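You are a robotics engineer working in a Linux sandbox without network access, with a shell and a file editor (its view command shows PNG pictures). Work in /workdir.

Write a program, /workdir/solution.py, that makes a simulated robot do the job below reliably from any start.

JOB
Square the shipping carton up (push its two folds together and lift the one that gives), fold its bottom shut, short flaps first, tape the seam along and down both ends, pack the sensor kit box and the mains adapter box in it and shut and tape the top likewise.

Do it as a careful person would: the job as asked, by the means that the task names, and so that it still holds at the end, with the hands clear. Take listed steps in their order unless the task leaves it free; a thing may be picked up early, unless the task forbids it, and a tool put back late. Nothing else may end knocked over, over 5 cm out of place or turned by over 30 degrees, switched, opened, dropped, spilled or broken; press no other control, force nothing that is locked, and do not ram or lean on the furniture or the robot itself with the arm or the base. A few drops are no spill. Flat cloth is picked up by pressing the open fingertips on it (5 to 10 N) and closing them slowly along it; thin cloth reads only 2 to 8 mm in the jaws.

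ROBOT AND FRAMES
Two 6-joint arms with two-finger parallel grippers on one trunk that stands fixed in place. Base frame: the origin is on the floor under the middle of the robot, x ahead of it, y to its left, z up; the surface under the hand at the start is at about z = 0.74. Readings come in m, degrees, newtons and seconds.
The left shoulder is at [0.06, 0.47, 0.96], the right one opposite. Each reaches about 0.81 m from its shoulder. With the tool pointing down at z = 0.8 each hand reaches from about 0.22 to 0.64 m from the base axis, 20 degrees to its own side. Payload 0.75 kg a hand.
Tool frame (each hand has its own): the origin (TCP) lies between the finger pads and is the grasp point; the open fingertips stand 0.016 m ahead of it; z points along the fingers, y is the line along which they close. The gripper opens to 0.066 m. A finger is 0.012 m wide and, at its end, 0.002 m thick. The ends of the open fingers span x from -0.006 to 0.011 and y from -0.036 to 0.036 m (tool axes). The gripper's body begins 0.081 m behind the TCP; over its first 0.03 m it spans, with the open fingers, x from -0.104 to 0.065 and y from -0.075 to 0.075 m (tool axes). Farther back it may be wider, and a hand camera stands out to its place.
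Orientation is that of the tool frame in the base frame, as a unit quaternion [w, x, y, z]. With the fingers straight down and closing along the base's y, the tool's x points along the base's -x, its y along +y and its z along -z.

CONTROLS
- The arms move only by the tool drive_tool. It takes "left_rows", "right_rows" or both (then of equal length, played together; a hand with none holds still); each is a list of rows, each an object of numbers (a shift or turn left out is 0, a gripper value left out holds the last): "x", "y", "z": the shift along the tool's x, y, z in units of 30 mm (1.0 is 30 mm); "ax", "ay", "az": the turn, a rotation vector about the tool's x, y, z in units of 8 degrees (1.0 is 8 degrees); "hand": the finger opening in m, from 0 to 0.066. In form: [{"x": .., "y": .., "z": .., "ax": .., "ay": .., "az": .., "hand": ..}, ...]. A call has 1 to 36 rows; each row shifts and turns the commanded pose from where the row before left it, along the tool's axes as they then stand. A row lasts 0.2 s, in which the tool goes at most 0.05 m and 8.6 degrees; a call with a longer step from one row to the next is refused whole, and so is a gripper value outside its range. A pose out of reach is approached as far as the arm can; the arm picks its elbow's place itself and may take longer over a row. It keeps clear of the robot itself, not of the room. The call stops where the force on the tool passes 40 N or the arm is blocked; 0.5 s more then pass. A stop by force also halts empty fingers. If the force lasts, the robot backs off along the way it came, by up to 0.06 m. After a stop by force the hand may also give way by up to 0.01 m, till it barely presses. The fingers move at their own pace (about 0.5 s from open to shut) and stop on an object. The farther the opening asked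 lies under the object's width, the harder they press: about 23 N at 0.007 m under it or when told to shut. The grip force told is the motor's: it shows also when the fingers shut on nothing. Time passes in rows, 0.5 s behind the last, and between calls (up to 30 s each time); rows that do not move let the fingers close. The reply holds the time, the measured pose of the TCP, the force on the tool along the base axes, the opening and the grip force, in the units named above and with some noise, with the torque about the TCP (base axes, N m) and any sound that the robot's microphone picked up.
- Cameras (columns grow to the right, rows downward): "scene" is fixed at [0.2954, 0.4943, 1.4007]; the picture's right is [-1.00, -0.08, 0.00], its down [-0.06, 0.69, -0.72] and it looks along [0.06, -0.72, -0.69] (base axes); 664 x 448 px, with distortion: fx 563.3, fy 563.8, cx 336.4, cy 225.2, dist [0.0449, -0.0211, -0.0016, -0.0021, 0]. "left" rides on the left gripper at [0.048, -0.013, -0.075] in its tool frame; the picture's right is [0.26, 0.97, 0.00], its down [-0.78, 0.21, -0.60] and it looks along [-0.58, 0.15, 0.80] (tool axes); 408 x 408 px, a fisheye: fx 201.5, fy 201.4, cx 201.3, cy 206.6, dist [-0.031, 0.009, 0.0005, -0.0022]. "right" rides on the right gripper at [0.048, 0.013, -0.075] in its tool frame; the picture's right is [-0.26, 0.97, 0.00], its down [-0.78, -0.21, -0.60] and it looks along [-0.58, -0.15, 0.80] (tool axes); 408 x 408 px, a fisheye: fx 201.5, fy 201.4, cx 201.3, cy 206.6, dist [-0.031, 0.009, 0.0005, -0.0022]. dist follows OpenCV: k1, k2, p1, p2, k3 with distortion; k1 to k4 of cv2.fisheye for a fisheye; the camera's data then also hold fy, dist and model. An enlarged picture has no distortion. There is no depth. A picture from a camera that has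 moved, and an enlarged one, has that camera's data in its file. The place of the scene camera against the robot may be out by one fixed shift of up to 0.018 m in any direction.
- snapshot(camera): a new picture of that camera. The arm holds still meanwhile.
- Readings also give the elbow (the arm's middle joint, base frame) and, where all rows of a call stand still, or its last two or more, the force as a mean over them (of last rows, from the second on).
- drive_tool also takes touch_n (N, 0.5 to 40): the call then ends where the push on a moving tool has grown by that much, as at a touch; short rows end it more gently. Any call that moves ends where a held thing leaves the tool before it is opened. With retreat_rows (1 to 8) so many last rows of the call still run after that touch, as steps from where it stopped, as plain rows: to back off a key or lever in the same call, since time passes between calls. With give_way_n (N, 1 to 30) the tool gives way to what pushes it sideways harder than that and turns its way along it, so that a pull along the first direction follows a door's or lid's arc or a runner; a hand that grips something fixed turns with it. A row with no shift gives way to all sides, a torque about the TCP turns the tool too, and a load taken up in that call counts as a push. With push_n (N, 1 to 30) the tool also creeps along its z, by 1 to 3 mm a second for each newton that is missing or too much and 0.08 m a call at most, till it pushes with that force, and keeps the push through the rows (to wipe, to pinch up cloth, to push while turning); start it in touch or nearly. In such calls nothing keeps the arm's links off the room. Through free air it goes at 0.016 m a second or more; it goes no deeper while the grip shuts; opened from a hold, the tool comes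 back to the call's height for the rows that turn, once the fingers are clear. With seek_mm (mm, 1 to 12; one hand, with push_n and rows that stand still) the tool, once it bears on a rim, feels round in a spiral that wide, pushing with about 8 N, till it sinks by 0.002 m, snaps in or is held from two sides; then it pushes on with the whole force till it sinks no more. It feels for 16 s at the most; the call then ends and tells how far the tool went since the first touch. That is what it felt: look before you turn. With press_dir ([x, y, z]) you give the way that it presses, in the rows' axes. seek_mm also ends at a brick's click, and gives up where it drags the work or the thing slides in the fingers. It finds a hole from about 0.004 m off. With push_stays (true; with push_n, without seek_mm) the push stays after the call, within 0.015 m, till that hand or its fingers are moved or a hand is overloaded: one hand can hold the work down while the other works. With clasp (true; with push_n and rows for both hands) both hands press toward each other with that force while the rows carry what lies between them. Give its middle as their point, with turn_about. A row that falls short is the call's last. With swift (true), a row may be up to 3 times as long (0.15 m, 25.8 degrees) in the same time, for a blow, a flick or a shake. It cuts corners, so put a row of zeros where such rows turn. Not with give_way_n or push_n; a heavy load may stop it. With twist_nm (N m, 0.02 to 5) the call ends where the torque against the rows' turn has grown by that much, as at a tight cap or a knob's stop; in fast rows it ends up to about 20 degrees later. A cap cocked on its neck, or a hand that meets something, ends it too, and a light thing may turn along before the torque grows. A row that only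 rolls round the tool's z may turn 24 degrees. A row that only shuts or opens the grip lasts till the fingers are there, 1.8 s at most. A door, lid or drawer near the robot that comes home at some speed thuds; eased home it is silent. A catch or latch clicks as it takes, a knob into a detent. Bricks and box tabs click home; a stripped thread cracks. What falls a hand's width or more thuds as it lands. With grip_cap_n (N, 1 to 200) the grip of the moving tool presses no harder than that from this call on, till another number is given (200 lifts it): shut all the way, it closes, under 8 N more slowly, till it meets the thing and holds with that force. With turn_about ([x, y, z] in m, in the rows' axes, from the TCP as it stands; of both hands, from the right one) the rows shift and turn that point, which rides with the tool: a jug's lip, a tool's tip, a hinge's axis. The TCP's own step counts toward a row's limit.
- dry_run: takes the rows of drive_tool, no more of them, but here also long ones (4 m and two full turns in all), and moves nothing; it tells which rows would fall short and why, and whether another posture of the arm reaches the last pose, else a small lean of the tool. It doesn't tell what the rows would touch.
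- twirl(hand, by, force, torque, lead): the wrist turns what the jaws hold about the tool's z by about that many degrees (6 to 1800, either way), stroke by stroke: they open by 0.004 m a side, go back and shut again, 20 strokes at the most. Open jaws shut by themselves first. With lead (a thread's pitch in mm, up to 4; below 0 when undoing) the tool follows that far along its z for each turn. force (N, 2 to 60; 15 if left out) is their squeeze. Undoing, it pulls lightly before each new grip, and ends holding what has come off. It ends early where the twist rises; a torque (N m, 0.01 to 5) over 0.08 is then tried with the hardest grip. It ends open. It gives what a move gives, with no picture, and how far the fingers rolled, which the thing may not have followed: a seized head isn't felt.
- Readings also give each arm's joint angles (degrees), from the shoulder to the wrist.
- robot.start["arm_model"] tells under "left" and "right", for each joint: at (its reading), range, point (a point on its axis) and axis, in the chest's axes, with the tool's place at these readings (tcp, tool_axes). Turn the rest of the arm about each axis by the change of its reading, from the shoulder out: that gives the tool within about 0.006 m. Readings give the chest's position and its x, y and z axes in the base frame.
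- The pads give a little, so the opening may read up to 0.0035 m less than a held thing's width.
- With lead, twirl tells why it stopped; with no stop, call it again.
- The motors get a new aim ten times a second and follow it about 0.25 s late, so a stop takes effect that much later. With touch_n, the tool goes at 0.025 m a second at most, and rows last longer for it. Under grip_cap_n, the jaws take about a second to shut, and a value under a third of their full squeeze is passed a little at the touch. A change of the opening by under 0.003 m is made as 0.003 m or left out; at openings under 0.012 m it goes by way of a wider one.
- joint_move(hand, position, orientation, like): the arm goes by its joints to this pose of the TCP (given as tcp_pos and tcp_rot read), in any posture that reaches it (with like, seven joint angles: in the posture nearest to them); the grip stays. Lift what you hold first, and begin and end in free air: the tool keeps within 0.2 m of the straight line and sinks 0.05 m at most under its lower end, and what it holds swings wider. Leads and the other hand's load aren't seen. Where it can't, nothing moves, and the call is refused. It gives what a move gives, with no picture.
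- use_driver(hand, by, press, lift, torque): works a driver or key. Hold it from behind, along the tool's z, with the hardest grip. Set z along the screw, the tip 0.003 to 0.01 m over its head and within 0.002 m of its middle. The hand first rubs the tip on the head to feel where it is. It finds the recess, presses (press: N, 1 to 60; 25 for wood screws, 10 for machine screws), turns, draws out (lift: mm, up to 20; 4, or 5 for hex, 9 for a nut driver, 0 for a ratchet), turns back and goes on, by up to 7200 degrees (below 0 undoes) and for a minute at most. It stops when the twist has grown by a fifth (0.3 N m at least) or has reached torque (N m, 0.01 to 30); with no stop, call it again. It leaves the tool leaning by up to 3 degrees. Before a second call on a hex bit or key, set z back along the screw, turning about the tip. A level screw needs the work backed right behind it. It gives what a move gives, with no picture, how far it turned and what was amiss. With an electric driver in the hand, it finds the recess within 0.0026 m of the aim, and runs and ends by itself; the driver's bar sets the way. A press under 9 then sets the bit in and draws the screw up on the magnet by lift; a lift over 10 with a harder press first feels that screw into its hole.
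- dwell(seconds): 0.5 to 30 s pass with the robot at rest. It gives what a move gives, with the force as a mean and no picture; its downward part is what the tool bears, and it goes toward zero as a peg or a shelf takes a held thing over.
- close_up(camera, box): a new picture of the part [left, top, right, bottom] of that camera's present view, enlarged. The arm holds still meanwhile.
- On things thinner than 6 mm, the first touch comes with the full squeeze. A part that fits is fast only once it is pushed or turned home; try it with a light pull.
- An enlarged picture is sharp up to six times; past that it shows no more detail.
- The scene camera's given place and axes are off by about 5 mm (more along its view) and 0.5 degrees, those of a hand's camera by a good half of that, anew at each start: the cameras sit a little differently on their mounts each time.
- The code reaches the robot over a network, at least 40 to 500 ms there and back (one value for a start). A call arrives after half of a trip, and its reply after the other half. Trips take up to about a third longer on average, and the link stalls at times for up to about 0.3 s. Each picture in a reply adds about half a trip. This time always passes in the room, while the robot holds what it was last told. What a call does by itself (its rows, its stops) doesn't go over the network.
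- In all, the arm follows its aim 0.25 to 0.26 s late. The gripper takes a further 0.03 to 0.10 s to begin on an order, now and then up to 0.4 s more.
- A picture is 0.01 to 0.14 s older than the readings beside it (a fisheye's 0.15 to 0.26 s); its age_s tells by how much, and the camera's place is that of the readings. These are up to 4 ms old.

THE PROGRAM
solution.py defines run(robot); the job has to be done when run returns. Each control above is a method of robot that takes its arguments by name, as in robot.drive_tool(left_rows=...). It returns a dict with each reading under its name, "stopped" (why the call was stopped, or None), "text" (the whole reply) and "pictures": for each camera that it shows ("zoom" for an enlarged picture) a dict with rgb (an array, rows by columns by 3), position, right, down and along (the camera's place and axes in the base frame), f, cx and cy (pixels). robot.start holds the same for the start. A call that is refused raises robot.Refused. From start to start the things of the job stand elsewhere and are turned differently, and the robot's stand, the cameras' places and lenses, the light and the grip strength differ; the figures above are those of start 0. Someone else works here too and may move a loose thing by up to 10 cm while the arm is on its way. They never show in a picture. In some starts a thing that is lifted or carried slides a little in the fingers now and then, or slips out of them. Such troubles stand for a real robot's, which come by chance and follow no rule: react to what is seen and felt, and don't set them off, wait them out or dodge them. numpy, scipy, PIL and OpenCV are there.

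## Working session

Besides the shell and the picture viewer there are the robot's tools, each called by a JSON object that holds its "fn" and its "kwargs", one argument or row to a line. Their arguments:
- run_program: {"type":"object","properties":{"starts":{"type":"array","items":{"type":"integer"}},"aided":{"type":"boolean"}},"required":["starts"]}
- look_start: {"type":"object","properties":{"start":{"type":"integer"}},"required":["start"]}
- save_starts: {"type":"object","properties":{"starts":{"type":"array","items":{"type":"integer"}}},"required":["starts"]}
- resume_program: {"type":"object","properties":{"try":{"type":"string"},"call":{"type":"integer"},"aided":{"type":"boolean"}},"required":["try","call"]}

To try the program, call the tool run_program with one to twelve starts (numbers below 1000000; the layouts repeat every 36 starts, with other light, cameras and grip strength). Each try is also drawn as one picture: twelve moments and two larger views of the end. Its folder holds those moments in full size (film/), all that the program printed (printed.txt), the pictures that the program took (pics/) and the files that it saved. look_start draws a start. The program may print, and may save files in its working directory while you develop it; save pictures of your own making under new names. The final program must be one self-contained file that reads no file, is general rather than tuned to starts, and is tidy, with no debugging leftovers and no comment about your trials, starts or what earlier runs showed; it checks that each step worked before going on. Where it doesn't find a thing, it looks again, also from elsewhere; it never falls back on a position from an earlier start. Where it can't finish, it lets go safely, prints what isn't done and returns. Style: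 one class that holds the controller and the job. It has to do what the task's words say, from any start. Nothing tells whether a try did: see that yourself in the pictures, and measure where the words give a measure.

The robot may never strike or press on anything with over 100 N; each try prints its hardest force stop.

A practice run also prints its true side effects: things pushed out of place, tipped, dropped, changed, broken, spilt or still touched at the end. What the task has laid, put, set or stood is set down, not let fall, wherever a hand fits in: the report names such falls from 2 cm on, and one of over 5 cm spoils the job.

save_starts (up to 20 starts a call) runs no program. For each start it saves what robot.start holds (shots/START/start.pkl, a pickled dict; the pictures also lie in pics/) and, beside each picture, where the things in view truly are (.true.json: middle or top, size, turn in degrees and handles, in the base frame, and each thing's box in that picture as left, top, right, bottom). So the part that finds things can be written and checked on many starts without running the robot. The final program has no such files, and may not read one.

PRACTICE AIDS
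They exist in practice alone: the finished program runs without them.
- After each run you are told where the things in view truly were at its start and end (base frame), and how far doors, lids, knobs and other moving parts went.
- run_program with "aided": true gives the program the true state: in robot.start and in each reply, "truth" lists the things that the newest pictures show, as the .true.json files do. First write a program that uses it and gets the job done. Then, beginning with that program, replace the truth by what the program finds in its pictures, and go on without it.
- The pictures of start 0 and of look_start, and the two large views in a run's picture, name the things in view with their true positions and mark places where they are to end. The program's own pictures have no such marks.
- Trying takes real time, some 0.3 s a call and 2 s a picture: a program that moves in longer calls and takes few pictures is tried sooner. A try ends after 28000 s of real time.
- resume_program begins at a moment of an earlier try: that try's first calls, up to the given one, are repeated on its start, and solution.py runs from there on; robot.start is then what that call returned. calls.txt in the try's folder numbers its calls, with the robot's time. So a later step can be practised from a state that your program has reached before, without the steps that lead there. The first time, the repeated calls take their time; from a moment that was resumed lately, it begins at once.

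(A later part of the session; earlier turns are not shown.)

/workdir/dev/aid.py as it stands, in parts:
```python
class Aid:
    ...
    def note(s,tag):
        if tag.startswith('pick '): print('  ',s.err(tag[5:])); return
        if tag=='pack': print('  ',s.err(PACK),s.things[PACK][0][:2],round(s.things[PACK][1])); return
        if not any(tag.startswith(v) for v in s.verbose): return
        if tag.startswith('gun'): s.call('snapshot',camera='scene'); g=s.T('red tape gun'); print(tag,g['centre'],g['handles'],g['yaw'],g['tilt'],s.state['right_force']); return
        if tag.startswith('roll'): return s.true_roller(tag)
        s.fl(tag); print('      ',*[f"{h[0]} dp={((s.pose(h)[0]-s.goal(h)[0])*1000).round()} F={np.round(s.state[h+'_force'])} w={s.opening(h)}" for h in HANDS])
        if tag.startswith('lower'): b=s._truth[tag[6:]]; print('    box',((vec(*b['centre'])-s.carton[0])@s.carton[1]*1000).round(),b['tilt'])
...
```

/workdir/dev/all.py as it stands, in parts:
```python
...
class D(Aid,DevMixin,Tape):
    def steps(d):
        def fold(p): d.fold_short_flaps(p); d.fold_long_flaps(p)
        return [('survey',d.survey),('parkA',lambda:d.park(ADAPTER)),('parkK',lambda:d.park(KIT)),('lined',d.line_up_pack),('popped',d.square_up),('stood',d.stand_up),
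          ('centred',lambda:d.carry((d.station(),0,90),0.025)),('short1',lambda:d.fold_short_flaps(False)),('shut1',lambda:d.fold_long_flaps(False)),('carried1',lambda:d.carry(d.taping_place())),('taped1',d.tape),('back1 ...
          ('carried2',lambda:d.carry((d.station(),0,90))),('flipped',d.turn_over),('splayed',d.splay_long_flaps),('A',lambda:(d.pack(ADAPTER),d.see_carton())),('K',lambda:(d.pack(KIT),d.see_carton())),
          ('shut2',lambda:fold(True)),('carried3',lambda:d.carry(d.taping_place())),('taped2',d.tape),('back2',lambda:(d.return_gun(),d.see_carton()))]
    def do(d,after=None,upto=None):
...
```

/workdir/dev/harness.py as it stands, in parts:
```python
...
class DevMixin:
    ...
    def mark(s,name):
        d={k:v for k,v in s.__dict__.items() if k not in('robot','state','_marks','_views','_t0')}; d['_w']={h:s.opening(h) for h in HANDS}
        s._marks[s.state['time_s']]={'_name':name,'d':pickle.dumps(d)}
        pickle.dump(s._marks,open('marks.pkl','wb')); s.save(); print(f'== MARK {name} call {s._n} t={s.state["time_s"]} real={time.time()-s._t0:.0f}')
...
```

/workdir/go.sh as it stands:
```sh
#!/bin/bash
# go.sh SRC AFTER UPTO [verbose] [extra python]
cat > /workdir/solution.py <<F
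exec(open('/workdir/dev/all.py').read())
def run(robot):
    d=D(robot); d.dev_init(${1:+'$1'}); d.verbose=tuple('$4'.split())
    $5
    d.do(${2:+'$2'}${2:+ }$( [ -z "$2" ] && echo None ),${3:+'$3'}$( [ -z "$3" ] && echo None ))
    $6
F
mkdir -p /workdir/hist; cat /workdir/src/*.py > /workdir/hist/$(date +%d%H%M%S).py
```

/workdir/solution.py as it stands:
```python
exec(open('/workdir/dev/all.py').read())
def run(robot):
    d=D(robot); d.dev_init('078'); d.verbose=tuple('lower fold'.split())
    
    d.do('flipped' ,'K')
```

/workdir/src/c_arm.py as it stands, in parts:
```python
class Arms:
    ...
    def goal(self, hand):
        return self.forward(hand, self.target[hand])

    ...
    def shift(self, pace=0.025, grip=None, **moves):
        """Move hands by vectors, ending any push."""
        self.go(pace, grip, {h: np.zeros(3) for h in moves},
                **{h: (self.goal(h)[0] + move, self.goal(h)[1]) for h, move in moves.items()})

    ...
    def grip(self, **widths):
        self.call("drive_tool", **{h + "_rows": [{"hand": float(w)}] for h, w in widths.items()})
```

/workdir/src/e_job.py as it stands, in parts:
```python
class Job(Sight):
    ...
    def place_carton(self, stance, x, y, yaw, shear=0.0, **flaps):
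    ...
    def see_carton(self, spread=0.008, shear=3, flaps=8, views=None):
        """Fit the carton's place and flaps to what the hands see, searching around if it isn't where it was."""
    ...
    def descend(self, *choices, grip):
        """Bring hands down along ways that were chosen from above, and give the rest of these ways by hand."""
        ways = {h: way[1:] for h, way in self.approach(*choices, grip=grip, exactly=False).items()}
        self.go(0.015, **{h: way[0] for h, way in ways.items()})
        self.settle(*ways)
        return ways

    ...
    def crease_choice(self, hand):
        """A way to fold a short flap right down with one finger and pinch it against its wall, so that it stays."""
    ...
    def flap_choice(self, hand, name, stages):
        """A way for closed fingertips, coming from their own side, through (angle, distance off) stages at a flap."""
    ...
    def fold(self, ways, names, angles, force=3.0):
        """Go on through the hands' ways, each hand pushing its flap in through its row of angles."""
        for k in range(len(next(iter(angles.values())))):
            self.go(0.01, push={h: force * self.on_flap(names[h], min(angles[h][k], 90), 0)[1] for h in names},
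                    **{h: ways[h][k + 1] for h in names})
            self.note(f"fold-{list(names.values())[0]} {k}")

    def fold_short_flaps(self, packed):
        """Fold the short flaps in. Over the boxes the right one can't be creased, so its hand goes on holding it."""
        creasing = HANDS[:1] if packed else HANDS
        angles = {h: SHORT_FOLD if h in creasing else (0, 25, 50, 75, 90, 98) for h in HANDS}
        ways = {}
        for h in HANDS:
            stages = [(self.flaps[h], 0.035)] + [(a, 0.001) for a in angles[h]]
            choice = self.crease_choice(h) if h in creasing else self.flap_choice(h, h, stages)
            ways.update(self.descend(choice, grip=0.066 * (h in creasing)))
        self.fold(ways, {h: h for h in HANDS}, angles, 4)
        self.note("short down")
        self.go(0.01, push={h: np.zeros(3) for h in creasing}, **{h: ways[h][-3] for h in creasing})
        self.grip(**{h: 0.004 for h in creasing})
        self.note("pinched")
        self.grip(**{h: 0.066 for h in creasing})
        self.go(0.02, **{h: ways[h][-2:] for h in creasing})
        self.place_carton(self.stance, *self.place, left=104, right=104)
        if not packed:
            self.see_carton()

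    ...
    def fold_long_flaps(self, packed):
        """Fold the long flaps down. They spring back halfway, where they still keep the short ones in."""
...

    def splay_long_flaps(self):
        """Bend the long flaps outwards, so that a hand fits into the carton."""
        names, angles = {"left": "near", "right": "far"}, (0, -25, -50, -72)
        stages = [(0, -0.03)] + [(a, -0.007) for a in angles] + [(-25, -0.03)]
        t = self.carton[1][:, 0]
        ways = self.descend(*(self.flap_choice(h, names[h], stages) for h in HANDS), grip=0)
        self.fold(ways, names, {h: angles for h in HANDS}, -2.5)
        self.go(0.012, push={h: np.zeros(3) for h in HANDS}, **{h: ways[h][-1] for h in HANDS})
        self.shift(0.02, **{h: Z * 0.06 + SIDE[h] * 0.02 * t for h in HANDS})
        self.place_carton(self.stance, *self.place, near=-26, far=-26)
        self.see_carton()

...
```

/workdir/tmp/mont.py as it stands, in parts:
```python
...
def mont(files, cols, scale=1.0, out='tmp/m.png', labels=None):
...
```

{"fn": "resume_program", "kwargs": {
  "try": "078_start9",
  "call": 375,
  "aided": true
}}

```text
start 9: the program ran to its end; ended at 864 s after 71 calls; force stops 0; side effects: none; picture: runs/079_start9/film.png
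truly, at the start (base frame, m): sensor kit box middle [0.631, 0.087, 0.76], turned 86.0 degrees; shipping carton inside top [0.406, -0.058, 0.818], turned -90.0 degrees; mains adapter box middle [0.5, 0.184, 0.76], turned 149.0 degrees; shipping carton back bottom flap middle [0.36, -0.208, 0.751], turned to 0.0 degrees (shut 90.0, open 0.0); shipping carton left bottom flap middle [0.366, -0.028, 0.748], turned to 0.0 degrees (shut 90.0, open 0.0); shipping carton front bottom flap middle [0.361, -0.058, 0.742], turned to 0.0 degrees (shut 90.0, open 0.0); blue patch lead middle [0.363, 0.322, 0.743]; shipping carton right bottom flap middle [0.364, -0.238, 0.744], turned to -0.0 degrees (shut 90.0, open 0.0); shipping carton back wall middle [0.449, -0.209, 0.751], turned to 178.0 degrees (shut 90.0, open 0.0); shipping carton left wall middle [0.45, -0.029, 0.748], turned to 2.0 degrees (shut 90.0, open 0.0); blue patch plug middle [0.472, 0.298, 0.746], turned -90.0 degrees; shipping carton right wall middle [0.449, -0.239, 0.744], turned to 2.0 degrees (shut 90.0, open 0.0); blue patch plug middle [0.472, 0.346, 0.746], turned -90.0 degrees; shipping carton left top flap middle [0.535, -0.029, 0.748], turned to 0.0 degrees (shut 90.0, open 0.0); shipping carton back top flap middle [0.538, -0.209, 0.751], turned to 0.0 degrees (shut 90.0, open 0.0); shipping carton front top flap middle [0.539, -0.059, 0.742], turned to 0.0 degrees (shut 90.0, open 0.0)
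truly, at the end (base frame, m): shipping carton middle [0.455, -0.003, 0.792], turned -94.0 degrees; sensor kit box middle [0.38, -0.001, 0.765], turned -5.0 degrees; shipping carton inside top [0.379, 0.003, 0.748], turned -94.0 degrees; mains adapter box middle [0.376, -0.067, 0.767], turned -3.0 degrees; shipping carton right top flap middle [0.371, -0.107, 0.877], turned to 0.0 degrees (shut 90.0, open 0.0); shipping carton left top flap middle [0.386, 0.106, 0.877], turned to 0.0 degrees (shut 90.0, open 0.0); shipping carton back top flap middle [0.281, 0.004, 0.875], turned to -32.0 degrees (shut 90.0, open 0.0); shipping carton right wall middle [0.37, -0.107, 0.792], turned to 87.5 degrees (shut 90.0, open 0.0); shipping carton left wall middle [0.386, 0.106, 0.792], turned to 87.5 degrees (shut 90.0, open 0.0); shipping carton back wall middle [0.302, 0.002, 0.792], turned to 92.5 degrees (shut 90.0, open 0.0); shipping carton front top flap middle [0.477, -0.005, 0.875], turned to -34.3 degrees (shut 90.0, open 0.0); shipping carton right bottom flap middle [0.372, -0.069, 0.746], turned to 89.9 degrees (shut 90.0, open 0.0); shipping carton left bottom flap middle [0.385, 0.068, 0.746], turned to 90.9 degrees (shut 90.0, open 0.0); shipping carton back bottom flap middle [0.34, -0.001, 0.742], turned to 90.1 degrees (shut 90.0, open 0.0); blue patch lead middle [0.363, 0.322, 0.743]; shipping carton front bottom flap middle [0.417, 0.0, 0.742], turned to 90.2 degrees (shut 90.0, open 0.0)
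truly, parts that move: shipping carton back bottom flap turns from 90 (shut) to 0 (open) degrees: 0 at the start, 0 to 90.4 on the way, 90.1 at the end; shipping carton left bottom flap turns from 90 (shut) to 0 (open) degrees: 0 at the start, 0 to 94.4 on the way, 90.9 at the end; shipping carton front bottom flap turns from 90 (shut) to 0 (open) degrees: 0 at the start, 0 to 90.4 on the way, 90.2 at the end; shipping carton right bottom flap turns from 90 (shut) to 0 (open) degrees: -0 at the start, -0 to 95.2 on the way, 89.9 at the end; shipping carton back wall turns from 90 (shut) to 0 (open) degrees: 178 at the start, 92.5 to 178 on the way, 92.5 at the end; shipping carton left wall turns from 90 (shut) to 0 (open) degrees: 2 at the start, 2 to 87.5 on the way, 87.5 at the end; shipping carton right wall turns from 90 (shut) to 0 (open) degrees: 2 at the start, 2 to 87.5 on the way, 87.5 at the end; shipping carton left top flap turns from 90 (shut) to 0 (open) degrees: 0 at the start, 0 to 0 on the way, 0 at the end
0.792] yaw=87 tilt=90       l dp=[ 9. -0.  8.] F=[ 8. -6.  2.] w=0.0 r dp=[-13.   9.   6.] F=[-12.  -4.   5.] w=0.0
[390] fold-near 3 wall 88 l0 r0 f-68 b-64 c=[0.379 0.005 0.792] yaw=86 tilt=90       l dp=[ 7. -0.  6.] F=[ 3. -0.  8.] w=0.0 r dp=[-10.   8.   7.] F=[-10.  -4.   6.] w=0.0
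[396] carton upright true [0.378 0.003] [ 86.  -2.   0.   0. -32. -34.] guess- [ 2. -3.  3.  2. -0. -1.  6.  8.] fit- [-1.  1.  0.  1. -0.  1.  0.  3.] 0.74
== MARK splayed call 396 t=776.3 real=44
   recheck mains adapter box [ 0.0997  0.0798 -0.5591] 0.95
   mains  err [-2. -0.] 0.4
[409] lower mains adapter box wall 88 l0 r0 f-34 b-32 c=[0.378 0.003 0.792] yaw=86 tilt=90       l dp=[ 2. -2.  4.] F=[ 1. -1.  1.] w=0.0492 r dp=[-2. -2. -3.] F=[1. 2. 1.] w=0.0659
    box [-39.  -4.  29.] 18
[411] lower mains adapter box wall 88 l0 r0 f-34 b-32 c=[0.378 0.003 0.792] yaw=86 tilt=90       l dp=[ 2. -1.  2.] F=[-5.  8.  1.] w=0.0492 r dp=[-2. -2. -3.] F=[1. 1. 0.] w=0.0659
    box [-56.  -3.  -6.] 18
[417] carton upright true [0.378 0.003] [ 86.  -2.   0.   0. -32. -34.] guess- [-1.  1.  0.  1. -0.  1.  0.  3.] fit- [-1.  2.  0.  0. -0.  1.  0.  1.] 0.74
== MARK A call 417 t=815.0 real=84
   recheck sensor kit box [ 0.0908 -0.02   -0.6308] 0.89
   sensor err [-2.  0.] 0.4
[432] lower sensor kit box wall 88 l0 r0 f-34 b-32 c=[0.378 0.003 0.792] yaw=86 tilt=90       l dp=[ 0. -1.  5.] F=[-0.  1.  0.] w=0.0534 r dp=[-0.  1. -2.] F=[-0. -1.  0.] w=0.0659
    box [-4. -3. 82.] 5
[434] lower sensor kit box wall 88 l0 r0 f-34 b-32 c=[0.378 0.003 0.792] yaw=86 tilt=90       l dp=[ 1. -2.  5.] F=[-0.  2.  1.] w=0.0534 r dp=[-0.  1. -2.] F=[-1. -2. -0.] w=0.0659
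    box [11. -3. 30.] 0
[436] lower sensor kit box wall 88 l0 r0 f-34 b-32 c=[0.378 0.003 0.792] yaw=86 tilt=90       l dp=[ 1. -3.  6.] F=[-0. -1.  0.] w=0.0534 r dp=[-0.  1. -2.] F=[-0. -1. -0.] w=0.0659
    box [10. -4. -1.] 1
[438] lower sensor kit box wall 88 l0 r0 f-34 b-32 c=[0.378 0.003 0.792] yaw=86 tilt=90       l dp=[-0. -2.  6.] F=[-4.  8. -0.] w=0.0534 r dp=[-0.  1. -2.] F=[ 0. -1. -0.] w=0.0659
    box [-6. -3. -4.] 0
[440] lower sensor kit box wall 88 l0 r0 f-34 b-32 c=[0.378 0.003 0.792] yaw=86 tilt=90       l dp=[ 1. -3.  7.] F=[ 1. -0.  0.] w=0.0534 r dp=[-0.  1. -2.] F=[ 0. -1. -0.] w=0.0659
    box [ -6.  -3. -19.] 1
[446] carton upright true [ 0.378 -0.001] [ 86.  -2.   0.   0. -32. -34.] guess- [-1.  5.  0.  0. -0.  1.  0.  1.] fit- [-1.  2.  0.  0. -1.  2.  0.  1.] 0.74
== MARK K call 446 t=863.5 real=138
```

```bash
cd /workdir && ./go.sh 079 K shut2 "fold short pinched long"
```

```text
(no output)
```

{"fn": "resume_program", "kwargs": {
  "try": "079_start9",
  "call": 446,
  "aided": true
}}

```text
start 9: the program ran to its end; ended at 971 s after 76 calls; force stops 0; side effects: none; picture: runs/080_start9/film.png
truly, at the start (base frame, m): sensor kit box middle [0.631, 0.087, 0.76], turned 86.0 degrees; shipping carton inside top [0.406, -0.058, 0.818], turned -90.0 degrees; mains adapter box middle [0.5, 0.184, 0.76], turned 149.0 degrees; shipping carton back bottom flap middle [0.36, -0.208, 0.751], turned to 0.0 degrees (shut 90.0, open 0.0); shipping carton left bottom flap middle [0.366, -0.028, 0.748], turned to 0.0 degrees (shut 90.0, open 0.0); shipping carton front bottom flap middle [0.361, -0.058, 0.742], turned to 0.0 degrees (shut 90.0, open 0.0); blue patch lead middle [0.363, 0.322, 0.743]; shipping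 carton right bottom flap middle [0.364, -0.238, 0.744], turned to -0.0 degrees (shut 90.0, open 0.0); shipping carton back wall middle [0.449, -0.209, 0.751], turned to 178.0 degrees (shut 90.0, open 0.0); shipping carton left wall middle [0.45, -0.029, 0.748], turned to 2.0 degrees (shut 90.0, open 0.0); blue patch plug middle [0.472, 0.298, 0.746], turned -90.0 degrees; shipping carton right wall middle [0.449, -0.239, 0.744], turned to 2.0 degrees (shut 90.0, open 0.0); blue patch plug middle [0.472, 0.346, 0.746], turned -90.0 degrees; shipping carton left top flap middle [0.535, -0.029, 0.748], turned to 0.0 degrees (shut 90.0, open 0.0); shipping carton back top flap middle [0.538, -0.209, 0.751], turned to 0.0 degrees (shut 90.0, open 0.0); shipping carton front top flap middle [0.539, -0.059, 0.742], turned to 0.0 degrees (shut 90.0, open 0.0)
truly, at the end (base frame, m): shipping carton middle [0.48, -0.027, 0.792], turned -108.0 degrees; sensor kit box middle [0.408, -0.008, 0.765], turned -19.0 degrees; shipping carton right top flap middle [0.384, -0.072, 0.84], turned to 88.8 degrees (shut 90.0, open 0.0); shipping carton back top flap middle [0.361, 0.005, 0.866], turned to 52.8 degrees (shut 90.0, open 0.0); shipping carton right wall middle [0.373, -0.108, 0.792], turned to 87.4 degrees (shut 90.0, open 0.0); shipping carton left top flap middle [0.429, 0.058, 0.836], turned to 95.1 degrees (shut 90.0, open 0.0); shipping carton back wall middle [0.332, 0.014, 0.792], turned to 92.6 degrees (shut 90.0, open 0.0); shipping carton left wall middle [0.439, 0.095, 0.792], turned to 87.4 degrees (shut 90.0, open 0.0); shipping carton front top flap middle [0.501, -0.034, 0.875], turned to -34.2 degrees (shut 90.0, open 0.0); shipping carton left bottom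 flap middle [0.429, 0.058, 0.746], turned to 90.7 degrees (shut 90.0, open 0.0); blue patch lead middle [0.363, 0.322, 0.743]; shipping carton front bottom flap middle [0.444, -0.015, 0.742], turned to 90.0 degrees (shut 90.0, open 0.0); blue patch plug middle [0.472, 0.298, 0.746], turned -90.0 degrees; blue patch plug middle [0.472, 0.346, 0.746], turned -90.0 degrees; black patch lead middle [0.363, 0.426, 0.743]; black patch plug middle [0.472, 0.402, 0.746], turned -90.0 degrees
truly, parts that move: shipping carton back bottom flap turns from 90 (shut) to 0 (open) degrees: 0 at the start, 0 to 90.2 on the way, 90 at the end; shipping carton left bottom flap turns from 90 (shut) to 0 (open) degrees: 0 at the start, 0 to 91.1 on the way, 90.7 at the end; shipping carton front bottom flap turns from 90 (shut) to 0 (open) degrees: 0 at the start, 0 to 90.3 on the way, 90 at the end; shipping carton right bottom flap turns from 90 (shut) to 0 (open) degrees: -0 at the start, -0 to 90.9 on the way, 89.7 at the end; shipping carton back wall turns from 90 (shut) to 0 (open) degrees: 178 at the start, 92.5 to 178 on the way, 92.6 at the end; shipping carton left wall turns from 90 (shut) to 0 (open) degrees: 2 at the start, 2 to 87.5 on the way, 87.4 at the end; shipping carton right wall turns from 90 (shut) to 0 (open) degrees: 2 at the start, 2 to 87.5 on the way, 87.4 at the end; shipping carton left top flap turns from 90 (shut) to 0 (open) degrees: 0 at the start, 0 to 172 on the way, 95.1 at the end
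 dp=[ 1. -0. -3.] F=[ 0. -1.  4.] w=0.0
[488] fold-near 3 wall 87 l95 r102 f-34 b17 c=[ 0.408 -0.011  0.792] yaw=73 tilt=90       l dp=[17. 10. -6.] F=[-6.  4.  2.] w=0.0 r dp=[ 1. -0. -3.] F=[ 1. -0.  4.] w=0.0
[490] fold-near 4 wall 87 l95 r102 f-34 b34 c=[ 0.408 -0.011  0.792] yaw=73 tilt=90       l dp=[ 8.  4. -2.] F=[-9.  4.  7.] w=0.0 r dp=[ 1. -0. -4.] F=[ 1. -0.  4.] w=0.0
[492] fold-near 5 wall 87 l95 r103 f-34 b59 c=[ 0.408 -0.011  0.792] yaw=73 tilt=90       l dp=[ 6. -2.  4.] F=[-5.  2. 10.] w=0.0 r dp=[ 1. -0. -3.] F=[1. 0. 4.] w=0.0
[494] fold-near 6 wall 87 l95 r103 f-34 b91 c=[ 0.408 -0.011  0.792] yaw=73 tilt=90       l dp=[ 7. -3.  6.] F=[-2.  0. 11.] w=0.0 r dp=[ 1.  0. -4.] F=[ 0. -1.  3.] w=0.0
[495] long down wall 87 l95 r103 f-34 b91 c=[ 0.408 -0.011  0.792] yaw=73 tilt=90       l dp=[ 7. -3.  6.] F=[-2.  0. 11.] w=0.0 r dp=[ 1.  0. -4.] F=[ 0. -1.  3.] w=0.0
[504] fold-far 0 wall 87 l95 r90 f-34 b90 c=[ 0.408 -0.011  0.792] yaw=73 tilt=90       l dp=[ 8. -3.  6.] F=[-3.  1. 12.] w=0.0 r dp=[-2. -1. -7.] F=[ 8.  6. -1.] w=0.0
[506] fold-far 1 wall 87 l95 r90 f-34 b90 c=[ 0.408 -0.011  0.792] yaw=73 tilt=90       l dp=[ 8. -3.  6.] F=[-3.  0. 12.] w=0.0 r dp=[ -5.   0. -10.] F=[ 8.  5. -2.] w=0.0
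[508] fold-far 2 wall 87 l95 r90 f-34 b90 c=[ 0.408 -0.011  0.792] yaw=73 tilt=90       l dp=[ 8. -3.  6.] F=[-4.  0. 12.] w=0.0 r dp=[ -6.   0. -11.] F=[ 7.  6. -2.] w=0.0
[510] fold-far 3 wall 87 l95 r90 f-34 b90 c=[ 0.408 -0.011  0.792] yaw=73 tilt=90       l dp=[ 8. -3.  6.] F=[-4.  0. 12.] w=0.0 r dp=[ -3.  -3. -12.] F=[ 6.  6. -1.] w=0.0
[512] fold-far 4 wall 87 l95 r90 f-34 b90 c=[ 0.408 -0.011  0.792] yaw=73 tilt=90       l dp=[ 8. -3.  6.] F=[-3.  1. 12.] w=0.0 r dp=[  1.  -6. -12.] F=[ 6.  6. -2.] w=0.0
[514] fold-far 5 wall 87 l95 r90 f-34 b90 c=[ 0.408 -0.011  0.792] yaw=73 tilt=90       l dp=[ 8. -3.  6.] F=[-4. -1. 12.] w=0.0 r dp=[  5.  -9. -12.] F=[ 6.  5. -2.] w=0.0
[516] fold-far 6 wall 87 l95 r90 f-34 b90 c=[ 0.408 -0.011  0.792] yaw=73 tilt=90       l dp=[ 8. -3.  6.] F=[-4.  1. 12.] w=0.0 r dp=[ 10. -11.  -5.] F=[1. 0. 4.] w=0.0
[517] long down wall 87 l95 r90 f-34 b90 c=[ 0.408 -0.011  0.792] yaw=73 tilt=90       l dp=[ 8. -3.  6.] F=[-4.  1. 12.] w=0.0 r dp=[ 10. -11.  -5.] F=[1. 0. 4.] w=0.0
[522] carton upright true [ 0.406 -0.006] [ 72.  -3.  95.  89.  53. -34.] guess- [-29.   8.  14.   3.   9.  15.  -5.  82.] fit- [-13.   5.   6.   6.  15.  12.  -3.  83.] 0.47
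    USING TRUTH
== MARK shut2 call 522 t=970.3 real=216
```

```bash
cd /workdir && head -30 runs/080_start9/printed.txt | cut -c1-190
```

```text
restored K 863.5 863.8
[458] fold-left 0 wall 88 l9 r7 f-34 b-32 c=[ 0.378 -0.002  0.792] yaw=86 tilt=90       l dp=[-5. -6.  2.] F=[-4.  8.  1.] w=0.0655 r dp=[-5.  6.  1.] F=[-4. -7.  1.] w=0.0
[460] fold-left 1 wall 88 l30 r24 f-34 b-32 c=[ 0.378 -0.002  0.792] yaw=85 tilt=90       l dp=[-4. -2. -0.] F=[-5. 10.  3.] w=0.0654 r dp=[ 1. -2. -0.] F=[-4. -9.  3.] w=0.0
[462] fold-left 2 wall 88 l53 r51 f-34 b-32 c=[ 0.378 -0.002  0.792] yaw=85 tilt=90       l dp=[-3.  1. -1.] F=[-4.  9.  4.] w=0.0655 r dp=[ 0. -1. -1.] F=[-4. -8.  5.] w=0.0
[464] fold-left 3 wall 88 l80 r80 f-34 b-32 c=[ 0.378 -0.002  0.792] yaw=85 tilt=90       l dp=[-3.  2. -2.] F=[-4.  8.  5.] w=0.0657 r dp=[ 0. -2. -2.] F=[-5. -5.  6.] w=0.0
[466] fold-left 4 wall 88 l104 r94 f-34 b-32 c=[ 0.378 -0.001  0.792] yaw=85 tilt=90       l dp=[-2.  3. -1.] F=[-4.  6.  5.] w=0.0659 r dp=[ 1. -1. -1.] F=[-4. -3.  7.] w=0.0
[468] fold-left 5 wall 87 l123 r102 f-34 b-32 c=[ 0.378 -0.001  0.792] yaw=85 tilt=90       l dp=[-1.  1. -0.] F=[ 1. -0.  6.] w=0.0659 r dp=[ 2. -1. -1.] F=[-1. -2.  6.] w=0.0
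[469] short down wall 87 l124 r102 f-34 b-32 c=[ 0.378 -0.001  0.792] yaw=85 tilt=90       l dp=[-1.  1. -0.] F=[ 1. -0.  6.] w=0.0659 r dp=[ 2. -1. -1.] F=[-1. -2.  6.] w=0.0
[472] pinched wall 87 l172 r102 f-34 b-32 c=[ 0.378 -0.002  0.792] yaw=85 tilt=90       l dp=[0. 1. 2.] F=[ 3. -4.  0.] w=0.0061 r dp=[-0.  1. -1.] F=[-1.  0.  5.] w=0.0
[482] fold-near 0 wall 87 l95 r102 f-34 b-14 c=[ 0.4   -0.009  0.792] yaw=77 tilt=90       l dp=[22.  9. -3.] F=[-4.  6.  1.] w=0.0 r dp=[ 1.  0. -3.] F=[-0. -1.  4.] w=0.0
[484] fold-near 1 wall 87 l95 r102 f-34 b-3 c=[ 0.403 -0.01   0.792] yaw=75 tilt=90       l dp=[23. 11. -4.] F=[-6.  6.  0.] w=0.0 r dp=[ 1.  0. -3.] F=[ 0. -0.  4.] w=0.0
[486] fold-near 2 wall 87 l95 r102 f-34 b6 c=[ 0.408 -0.011  0.792] yaw=73 tilt=90       l dp=[22. 12. -6.] F=[-6.  6.  2.] w=0.0 r dp=[ 1. -0. -3.] F=[ 0. -1.  4.] w=0.0
[488] fold-near 3 wall 87 l95 r102 f-34 b17 c=[ 0.408 -0.011  0.792] yaw=73 tilt=90       l dp=[17. 10. -6.] F=[-6.  4.  2.] w=0.0 r dp=[ 1. -0. -3.] F=[ 1. -0.  4.] w=0.0
[490] fold-near 4 wall 87 l95 r102 f-34 b34 c=[ 0.408 -0.011  0.792] yaw=73 tilt=90       l dp=[ 8.  4. -2.] F=[-9.  4.  7.] w=0.0 r dp=[ 1. -0. -4.] F=[ 1. -0.  4.] w=0.0
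[492] fold-near 5 wall 87 l95 r103 f-34 b59 c=[ 0.408 -0.011  0.792] yaw=73 tilt=90       l dp=[ 6. -2.  4.] F=[-5.  2. 10.] w=0.0 r dp=[ 1. -0. -3.] F=[1. 0. 4.] w=0.0
[494] fold-near 6 wall 87 l95 r103 f-34 b91 c=[ 0.408 -0.011  0.792] yaw=73 tilt=90       l dp=[ 7. -3.  6.] F=[-2.  0. 11.] w=0.0 r dp=[ 1.  0. -4.] F=[ 0. -1.  3.] w=0.0
[495] long down wall 87 l95 r103 f-34 b91 c=[ 0.408 -0.011  0.792] yaw=73 tilt=90       l dp=[ 7. -3.  6.] F=[-2.  0. 11.] w=0.0 r dp=[ 1.  0. -4.] F=[ 0. -1.  3.] w=0.0
[504] fold-far 0 wall 87 l95 r90 f-34 b90 c=[ 0.408 -0.011  0.792] yaw=73 tilt=90       l dp=[ 8. -3.  6.] F=[-3.  1. 12.] w=0.0 r dp=[-2. -1. -7.] F=[ 8.  6. -1.] w=0.0
[506] fold-far 1 wall 87 l95 r90 f-34 b90 c=[ 0.408 -0.011  0.792] yaw=73 tilt=90       l dp=[ 8. -3.  6.] F=[-3.  0. 12.] w=0.0 r dp=[ -5.   0. -10.] F=[ 8.  5. -2.] w=0.0
[508] fold-far 2 wall 87 l95 r90 f-34 b90 c=[ 0.408 -0.011  0.792] yaw=73 tilt=90       l dp=[ 8. -3.  6.] F=[-4.  0. 12.] w=0.0 r dp=[ -6.   0. -11.] F=[ 7.  6. -2.] w=0.0
[510] fold-far 3 wall 87 l95 r90 f-34 b90 c=[ 0.408 -0.011  0.792] yaw=73 tilt=90       l dp=[ 8. -3.  6.] F=[-4.  0. 12.] w=0.0 r dp=[ -3.  -3. -12.] F=[ 6.  6. -1.] w=0.0
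[512] fold-far 4 wall 87 l95 r90 f-34 b90 c=[ 0.408 -0.011  0.792] yaw=73 tilt=90       l dp=[ 8. -3.  6.] F=[-3.  1. 12.] w=0.0 r dp=[  1.  -6. -12.] F=[ 6.  6. -2.] w=0.0
[514] fold-far 5 wall 87 l95 r90 f-34 b90 c=[ 0.408 -0.011  0.792] yaw=73 tilt=90       l dp=[ 8. -3.  6.] F=[-4. -1. 12.] w=0.0 r dp=[  5.  -9. -12.] F=[ 6.  5. -2.] w=0.0
[516] fold-far 6 wall 87 l95 r90 f-34 b90 c=[ 0.408 -0.011  0.792] yaw=73 tilt=90       l dp=[ 8. -3.  6.] F=[-4.  1. 12.] w=0.0 r dp=[ 10. -11.  -5.] F=[1. 0. 4.] w=0.0
[517] long down wall 87 l95 r90 f-34 b90 c=[ 0.408 -0.011  0.792] yaw=73 tilt=90       l dp=[ 8. -3.  6.] F=[-4.  1. 12.] w=0.0 r dp=[ 10. -11.  -5.] F=[1. 0. 4.] w=0.0
[522] carton upright true [ 0.406 -0.006] [ 72.  -3.  95.  89.  53. -34.] guess- [-29.   8.  14.   3.   9.  15.  -5.  82.] fit- [-13.   5.   6.   6.  15.  12.  -3.  83.] 0.47
    USING TRUTH
== MARK shut2 call 522 t=970.3 real=216
```

View /workdir/runs/080_start9/film.png

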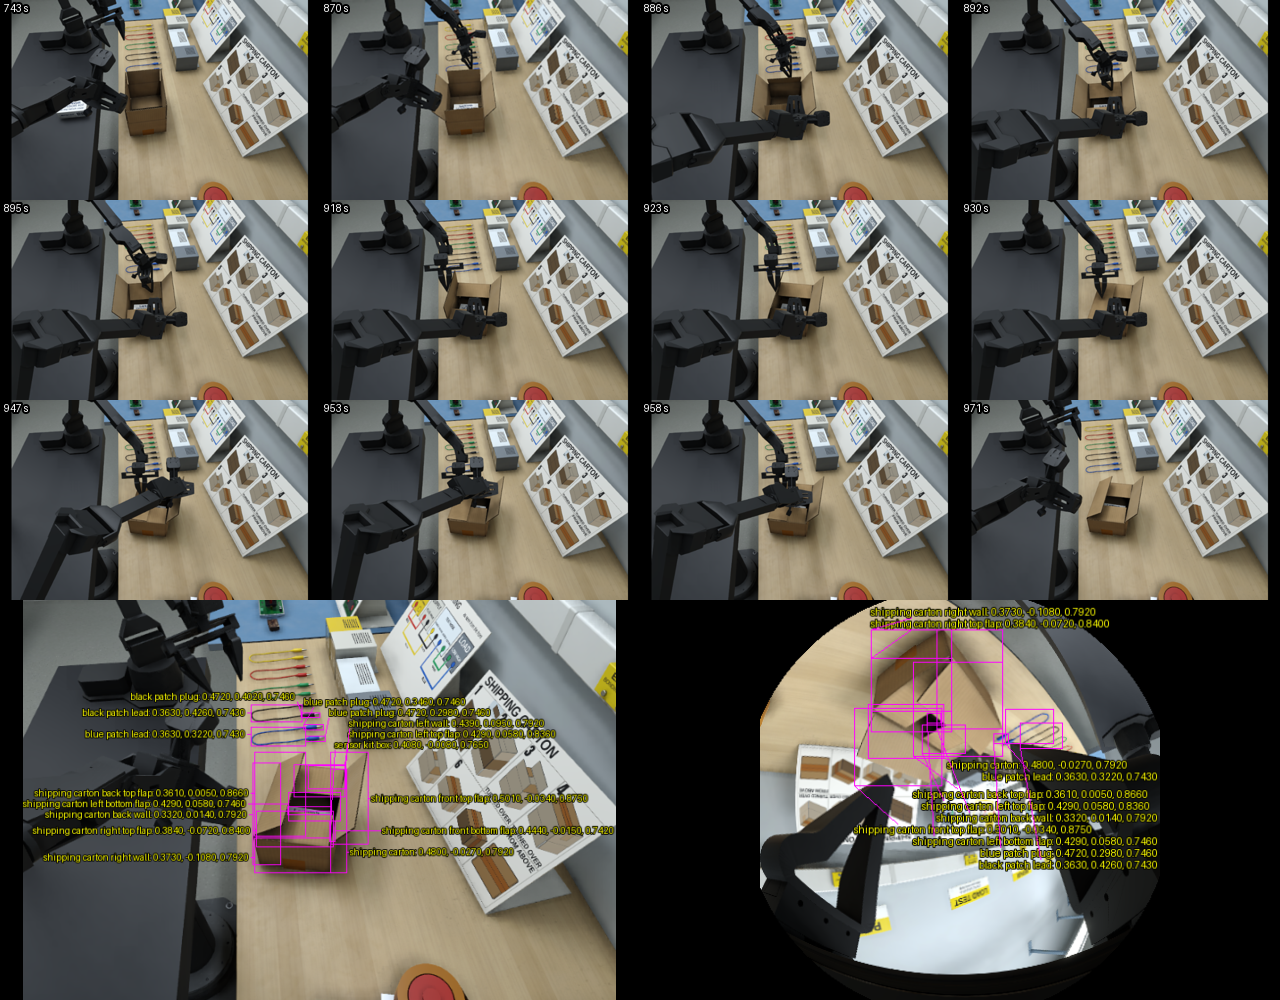

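```bash
cd /workdir && python3 - <<'E'
s=open('src/e_job.py').read()
a=s.index("    def fold_short_flaps(self, packed):"); b=s.index("    def splay_long_flaps(")
s=s[:a]+'''    def fold_short_flaps(self):
        """Fold the short flaps in. The left one is creased; the right hand stays on its own and holds the carton down."""
        angles = {"left": SHORT_FOLD, "right": (0, 25, 50, 75, 95, 116)}
        stages = [(self.flaps["right"], 0.035)] + [(a, 0.001) for a in angles["right"]]
        ways = self.descend(self.crease_choice("left"), grip=0.066)
        ways.update(self.descend(self.flap_choice("right", "right", stages), grip=0))
        self.fold(ways, {h: h for h in HANDS}, angles, 4)
        self.go(0.01, push={"left": np.zeros(3), "right": -7 * Z}, left=ways["left"][-3], right=ways["right"][-1])
        self.note("short down")
        self.grip(left=0.004)
        self.note("pinched")
        self.grip(left=0.066)
        self.go(0.02, left=ways["left"][-2:])
        self.place_carton(self.stance, *self.place, left=98, right=98)

    def fold_long_flap(self, hand):
        """Fold the hand's long flap down and stay on it; gives the way off it."""
        name = "near" if hand == "left" else "far"
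        angles = np.linspace(min(self.flaps[name], 40), 93, 8)
        stages = [(angles[0], 0.03)] + [(a, 0.003) for a in angles] + [(65, 0.004), (40, 0.015), (25, 0.05)]
        ways = self.descend(self.flap_choice(hand, name, stages), grip=0)
        self.fold(ways, {hand: name}, {hand: angles}, 2)
        self.go(push={hand: -6 * Z}, **{hand: self.goal(hand)})
        self.place_carton(self.stance, *self.place, **{name: 90})
        self.note("long down")
        return ways[hand][-3:]

    def shut(self):
        """Fold all four flaps. The long ones spring back halfway, where they still keep the short ones in."""
        self.fold_short_flaps()
        off = self.fold_long_flap("left")
        self.shift(0.012, right=0.04 * Z - 0.06 * self.carton[1][:, 0])
        self.go(0.012, push={"left": np.zeros(3)}, left=off)
        self.place_carton(self.stance, *self.place, near=50)
        self.see_carton()
        self.mark('near')
        off = {h: self.fold_long_flap(h) for h in HANDS}
        self.go(0.012, push={h: np.zeros(3) for h in HANDS}, **off)
        self.place_carton(self.stance, *self.place, near=50, far=50)
        self.see_carton()

'''+s[b:]
open('src/e_job.py','w').write(s)
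s=open('dev/all.py').read()
s=s.replace("        def fold(p): d.fold_short_flaps(p); d.fold_long_flaps(p)\n","").replace("('short1',lambda:d.fold_short_flaps(False)),('shut1',lambda:d.fold_long_flaps(False))","('shut1',d.shut)").replace("lambda:fold(True)","d.shut")
open('dev/all.py','w').write(s)
E
./go.sh 079 K shut2 "fold-near fold-far short pinched long"
```

```text
(no output)
```

{"fn": "resume_program", "kwargs": {
  "try": "079_start9",
  "call": 446,
  "aided": true
}}

```text
start 9: the program ran to its end; ended at 1009 s after 103 calls; force stops 0; side effects: none; picture: runs/081_start9/film.png
truly, at the start (base frame, m): sensor kit box middle [0.631, 0.087, 0.76], turned 86.0 degrees; shipping carton inside top [0.406, -0.058, 0.818], turned -90.0 degrees; mains adapter box middle [0.5, 0.184, 0.76], turned 149.0 degrees; shipping carton back bottom flap middle [0.36, -0.208, 0.751], turned to 0.0 degrees (shut 90.0, open 0.0); shipping carton left bottom flap middle [0.366, -0.028, 0.748], turned to 0.0 degrees (shut 90.0, open 0.0); shipping carton front bottom flap middle [0.361, -0.058, 0.742], turned to 0.0 degrees (shut 90.0, open 0.0); blue patch lead middle [0.363, 0.322, 0.743]; shipping carton right bottom flap middle [0.364, -0.238, 0.744], turned to -0.0 degrees (shut 90.0, open 0.0); shipping carton back wall middle [0.449, -0.209, 0.751], turned to 178.0 degrees (shut 90.0, open 0.0); shipping carton left wall middle [0.45, -0.029, 0.748], turned to 2.0 degrees (shut 90.0, open 0.0); blue patch plug middle [0.472, 0.298, 0.746], turned -90.0 degrees; shipping carton right wall middle [0.449, -0.239, 0.744], turned to 2.0 degrees (shut 90.0, open 0.0); blue patch plug middle [0.472, 0.346, 0.746], turned -90.0 degrees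; shipping carton left top flap middle [0.535, -0.029, 0.748], turned to 0.0 degrees (shut 90.0, open 0.0); shipping carton back top flap middle [0.538, -0.209, 0.751], turned to 0.0 degrees (shut 90.0, open 0.0); shipping carton front top flap middle [0.539, -0.059, 0.742], turned to 0.0 degrees (shut 90.0, open 0.0)
truly, at the end (base frame, m): shipping carton middle [0.448, -0.029, 0.792], turned -111.0 degrees; sensor kit box middle [0.376, -0.006, 0.765], turned -22.0 degrees; shipping carton right top flap middle [0.349, -0.067, 0.839], turned to 90.1 degrees (shut 90.0, open 0.0); shipping carton back top flap middle [0.331, 0.01, 0.866], turned to 53.1 degrees (shut 90.0, open 0.0); shipping carton front top flap middle [0.42, -0.018, 0.867], turned to 51.9 degrees (shut 90.0, open 0.0); shipping carton left top flap middle [0.402, 0.06, 0.835], turned to 96.9 degrees (shut 90.0, open 0.0); shipping carton right wall middle [0.336, -0.103, 0.792], turned to 87.4 degrees (shut 90.0, open 0.0); shipping carton back wall middle [0.303, 0.021, 0.792], turned to 92.6 degrees (shut 90.0, open 0.0); shipping carton left wall middle [0.414, 0.096, 0.792], turned to 87.4 degrees (shut 90.0, open 0.0); shipping carton left bottom flap middle [0.402, 0.06, 0.746], turned to 90.8 degrees (shut 90.0, open 0.0); blue patch lead middle [0.363, 0.322, 0.743]; blue patch plug middle [0.472, 0.298, 0.746], turned -90.0 degrees; blue patch plug middle [0.472, 0.346, 0.746], turned -90.0 degrees; black patch lead middle [0.363, 0.426, 0.743]; black patch plug middle [0.472, 0.402, 0.746], turned -90.0 degrees
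truly, parts that move: shipping carton back bottom flap turns from 90 (shut) to 0 (open) degrees: 0 at the start, 0 to 90.1 on the way, 90.1 at the end; shipping carton left bottom flap turns from 90 (shut) to 0 (open) degrees: 0 at the start, 0 to 90.9 on the way, 90.8 at the end; shipping carton front bottom flap turns from 90 (shut) to 0 (open) degrees: 0 at the start, 0 to 90.2 on the way, 90 at the end; shipping carton right bottom flap turns from 90 (shut) to 0 (open) degrees: -0 at the start, -0 to 89.9 on the way, 89.8 at the end; shipping carton back wall turns from 90 (shut) to 0 (open) degrees: 178 at the start, 92.5 to 178 on the way, 92.6 at the end; shipping carton left wall turns from 90 (shut) to 0 (open) degrees: 2 at the start, 2 to 87.5 on the way, 87.4 at the end; shipping carton right wall turns from 90 (shut) to 0 (open) degrees: 2 at the start, 2 to 87.5 on the way, 87.4 at the end; shipping carton left top flap turns from 90 (shut) to 0 (open) degrees: 0 at the start, 0 to 172 on the way, 96.9 at the end
.  2.] F=[-5.  3.  4.] w=0.0 r dp=[-2. -3. -4.] F=[ 2.  2. -0.] w=0.0657
[514] fold-near 5 wall 87 l97 r89 f-34 b80 c=[0.39  0.005 0.792] yaw=79 tilt=90       l dp=[-1. -1.  1.] F=[-6.  5.  3.] w=0.0 r dp=[-2. -4. -4.] F=[ 1.  2. -0.] w=0.0657
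[516] fold-near 6 wall 87 l97 r90 f-34 b86 c=[0.39  0.005 0.792] yaw=79 tilt=90       l dp=[-1. -2.  3.] F=[-4.  3.  4.] w=0.0 r dp=[-2. -4. -4.] F=[1. 2. 0.] w=0.0657
[518] fold-near 7 wall 87 l97 r90 f-34 b90 c=[0.39  0.004 0.792] yaw=79 tilt=90       l dp=[-1. -2.  6.] F=[-5.  6.  8.] w=0.0 r dp=[-2. -4. -4.] F=[0. 1. 0.] w=0.0657
[520] long down wall 87 l97 r90 f-34 b90 c=[0.39  0.004 0.792] yaw=79 tilt=90       l dp=[-0. -2.  6.] F=[-3.  4. 13.] w=0.0 r dp=[-2. -4. -4.] F=[ 1.  1. -1.] w=0.0657
[528] fold-far 0 wall 87 l97 r90 f-34 b90 c=[0.385 0.001 0.792] yaw=76 tilt=90       l dp=[-5. -4.  6.] F=[-6.  5. 13.] w=0.0 r dp=[ 15. -15.  10.] F=[12. -4. 13.] w=0.0
[530] fold-far 1 wall 87 l97 r90 f18 b90 c=[0.385 0.002 0.792] yaw=76 tilt=90       l dp=[-5. -4.  6.] F=[-5.  5. 13.] w=0.0 r dp=[ 15. -20.  10.] F=[10. -8. 17.] w=0.0
[532] fold-far 2 wall 87 l97 r90 f19 b90 c=[0.384 0.    0.792] yaw=75 tilt=90       l dp=[-6. -6.  6.] F=[-6.  4. 12.] w=0.0 r dp=[ -8.  -1. -11.] F=[13.  2.  6.] w=0.0
[534] fold-far 3 wall 87 l97 r90 f21 b90 c=[ 0.379 -0.003  0.792] yaw=72 tilt=90       l dp=[-10.  -8.   6.] F=[-7.  2. 12.] w=0.0 r dp=[ -0.  -7. -10.] F=[17.  4.  6.] w=0.0
[536] fold-far 4 wall 87 l97 r90 f24 b90 c=[ 0.376 -0.006  0.792] yaw=70 tilt=90       l dp=[-13. -10.   6.] F=[-8.  2. 13.] w=0.0 r dp=[  9. -10.  -4.] F=[19.  4.  8.] w=0.0
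[538] fold-far 5 wall 87 l97 r90 f26 b90 c=[ 0.374 -0.008  0.792] yaw=68 tilt=90       l dp=[-15. -11.   6.] F=[-8.  4. 13.] w=0.0 r dp=[ 19. -13.   7.] F=[18.  3. 12.] w=0.0
[540] fold-far 6 wall 87 l97 r90 f90 b90 c=[ 0.374 -0.008  0.792] yaw=68 tilt=90       l dp=[-15. -11.   6.] F=[-7.  2. 12.] w=0.0 r dp=[ -3.  -4. -10.] F=[ 8. -1. 10.] w=0.0
[542] fold-far 7 wall 87 l97 r90 f90 b90 c=[ 0.374 -0.008  0.792] yaw=68 tilt=90       l dp=[-14. -11.   6.] F=[-8.  2. 12.] w=0.0 r dp=[ 0. -5.  7.] F=[  0. -14.  30.] w=0.0
[544] long down wall 87 l97 r90 f90 b90 c=[ 0.374 -0.008  0.792] yaw=68 tilt=90       l dp=[-14. -11.   6.] F=[-7.  2. 12.] w=0.0 r dp=[ 1. -5.  7.] F=[  1. -14.  33.] w=0.0
[549] carton upright true [ 0.375 -0.003] [69. -3. 97. 90. 53. 52.] guess- [11.  9. 11.  3. -0.  5. -3. -2.] fit- [-1.  2.  1.  1. -0.  7. -2. -0.] 0.71
== MARK shut2 call 549 t=1007.9 real=174
```

```bash
cd /workdir && head -16 runs/081_start9/printed.txt | cut -c1-190
```

```text
restored K 863.5 863.8
[464] short down wall 87 l119 r108 f-34 b-32 c=[ 0.378 -0.001  0.792] yaw=85 tilt=90       l dp=[-1. -4.  1.] F=[ 4. -7.  0.] w=0.0659 r dp=[1. 4. 7.] F=[-2. -3. 17.] w=0.0
[466] pinched wall 88 l172 r108 f-34 b-32 c=[ 0.38  -0.001  0.792] yaw=85 tilt=90       l dp=[1. 3. 1.] F=[ 2. -2.  0.] w=0.0063 r dp=[2. 4. 6.] F=[-2. -0. 17.] w=0.0
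[476] fold-near 0 wall 87 l97 r108 f-34 b5 c=[ 0.382 -0.001  0.792] yaw=84 tilt=90       l dp=[19. 10. -9.] F=[-5.  4.  1.] w=0.0 r dp=[2. 4. 6.] F=[-1.  0. 15.] w=0.0
[478] fold-near 1 wall 87 l97 r108 f-34 b17 c=[0.382 0.    0.792] yaw=84 tilt=90       l dp=[ 21.  13. -12.] F=[-6.  6.  0.] w=0.0 r dp=[2. 4. 6.] F=[-0.  0. 15.] w=0.0
[480] fold-near 2 wall 87 l97 r108 f-34 b27 c=[0.382 0.    0.792] yaw=84 tilt=90       l dp=[ 19.  13. -14.] F=[-8.  5.  1.] w=0.0 r dp=[2. 4. 6.] F=[-0.  1. 15.] w=0.0
[482] fold-near 3 wall 87 l97 r108 f-34 b36 c=[0.384 0.    0.792] yaw=83 tilt=90       l dp=[  9.  10. -15.] F=[-10.   6.   3.] w=0.0 r dp=[2. 4. 6.] F=[ 1.  1. 15.] w=0.0
[484] fold-near 4 wall 87 l97 r108 f-34 b49 c=[ 0.389 -0.001  0.792] yaw=81 tilt=90       l dp=[  7.   7. -13.] F=[-10.   6.   5.] w=0.0 r dp=[4. 3. 6.] F=[ 1.  1. 14.] w=0.0
[486] fold-near 5 wall 87 l97 r108 f-34 b66 c=[ 0.389 -0.001  0.792] yaw=81 tilt=90       l dp=[  1.   3. -10.] F=[-10.   3.   7.] w=0.0 r dp=[4. 3. 6.] F=[-0.  2. 15.] w=0.0
[488] fold-near 6 wall 87 l97 r108 f-34 b89 c=[ 0.389 -0.001  0.792] yaw=81 tilt=90       l dp=[-0.  2. -9.] F=[-6.  2.  5.] w=0.0 r dp=[4. 3. 6.] F=[-1. -1. 17.] w=0.0
[490] fold-near 7 wall 87 l97 r108 f-34 b91 c=[ 0.39  -0.001  0.792] yaw=81 tilt=90       l dp=[4. 3. 5.] F=[-13.  13.  22.] w=0.0 r dp=[4. 3. 6.] F=[ 1.  1. 14.] w=0.0
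[492] long down wall 87 l97 r108 f-34 b91 c=[ 0.39  -0.001  0.792] yaw=81 tilt=90       l dp=[4. 3. 5.] F=[-14.  11.  23.] w=0.0 r dp=[4. 3. 6.] F=[ 1.  2. 14.] w=0.0
[498] carton upright true [0.39  0.005] [ 79.  -3.  97.  93.  53. -34.] guess- [-13.  -4.   7.   3.   1.   5.  -3.   1.] fit- [-4.  1.  0.  1. -0.  3. -1.  2.] 0.74
== MARK near call 498 t=943.2 real=88
[504] fold-near 0 wall 87 l97 r93 f-34 b53 c=[0.39  0.005 0.792] yaw=79 tilt=90       l dp=[8. 4. 1.] F=[-4.  4.  1.] w=0.0 r dp=[-1. -3. -4.] F=[1. 3. 0.] w=0.0657
[506] fold-near 1 wall 87 l97 r92 f-34 b53 c=[0.39  0.005 0.792] yaw=79 tilt=90       l dp=[5. 3. 0.] F=[-6.  4.  2.] w=0.0 r dp=[-1. -3. -4.] F=[1. 3. 0.] w=0.0657
```

```bash
cd /workdir && ls runs/081_start9/pics | grep png | tr '\n' ' '; cat tmp/mont.py
```

```text
513_right.png 531_scene.png 533_scene.png 543_scene.png 545_scene.png 547_scene.png 549_scene.png 551_scene.png 553_scene.png 555_scene.png 557_scene.png 559_scene.png 563_left.png 565_right.png 571_scene.png 573_scene.png 575_scene.png 577_scene.png 579_scene.png 581_scene.png 583_scene.png 585_scene.png 587_scene.png 595_scene.png 597_scene.png 599_scene.png 601_scene.png 603_scene.png 605_scene.png 607_scene.png 609_scene.png 611_scene.png 614_left.png 616_right.png import cv2, numpy as np, sys
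def mont(files, cols, scale=1.0, out='tmp/m.png', labels=None):
    ims=[]
    for i,f in enumerate(files):
        im=cv2.imread(f) if isinstance(f,str) else f.copy()
        im=cv2.resize(im,None,fx=scale,fy=scale,interpolation=cv2.INTER_AREA if scale<1 else cv2.INTER_CUBIC)
        if labels: cv2.putText(im,str(labels[i]),(5,20),0,0.6,(0,255,255),2)
        ims.append(im)
    h=max(i.shape[0] for i in ims); w=max(i.shape[1] for i in ims)
    rows=(len(ims)+cols-1)//cols
    M=np.zeros((rows*h,cols*w,3),np.uint8)
    for k,im in enumerate(ims):
        M[k//cols*h:k//cols*h+im.shape[0],k%cols*w:k%cols*w+im.shape[1]]=im
    cv2.imwrite(out,M)
```

```bash
cd /workdir && python3 - <<'E'
exec(open('tmp/mont.py').read())
ns=[543,549,557,595,599,605]
mont([cv2.imread(f'runs/081_start9/pics/{n}_scene.png')[60:330,130:470] for n in ns],3,1.5,labels=ns)
E
```

```text
(no output)
```

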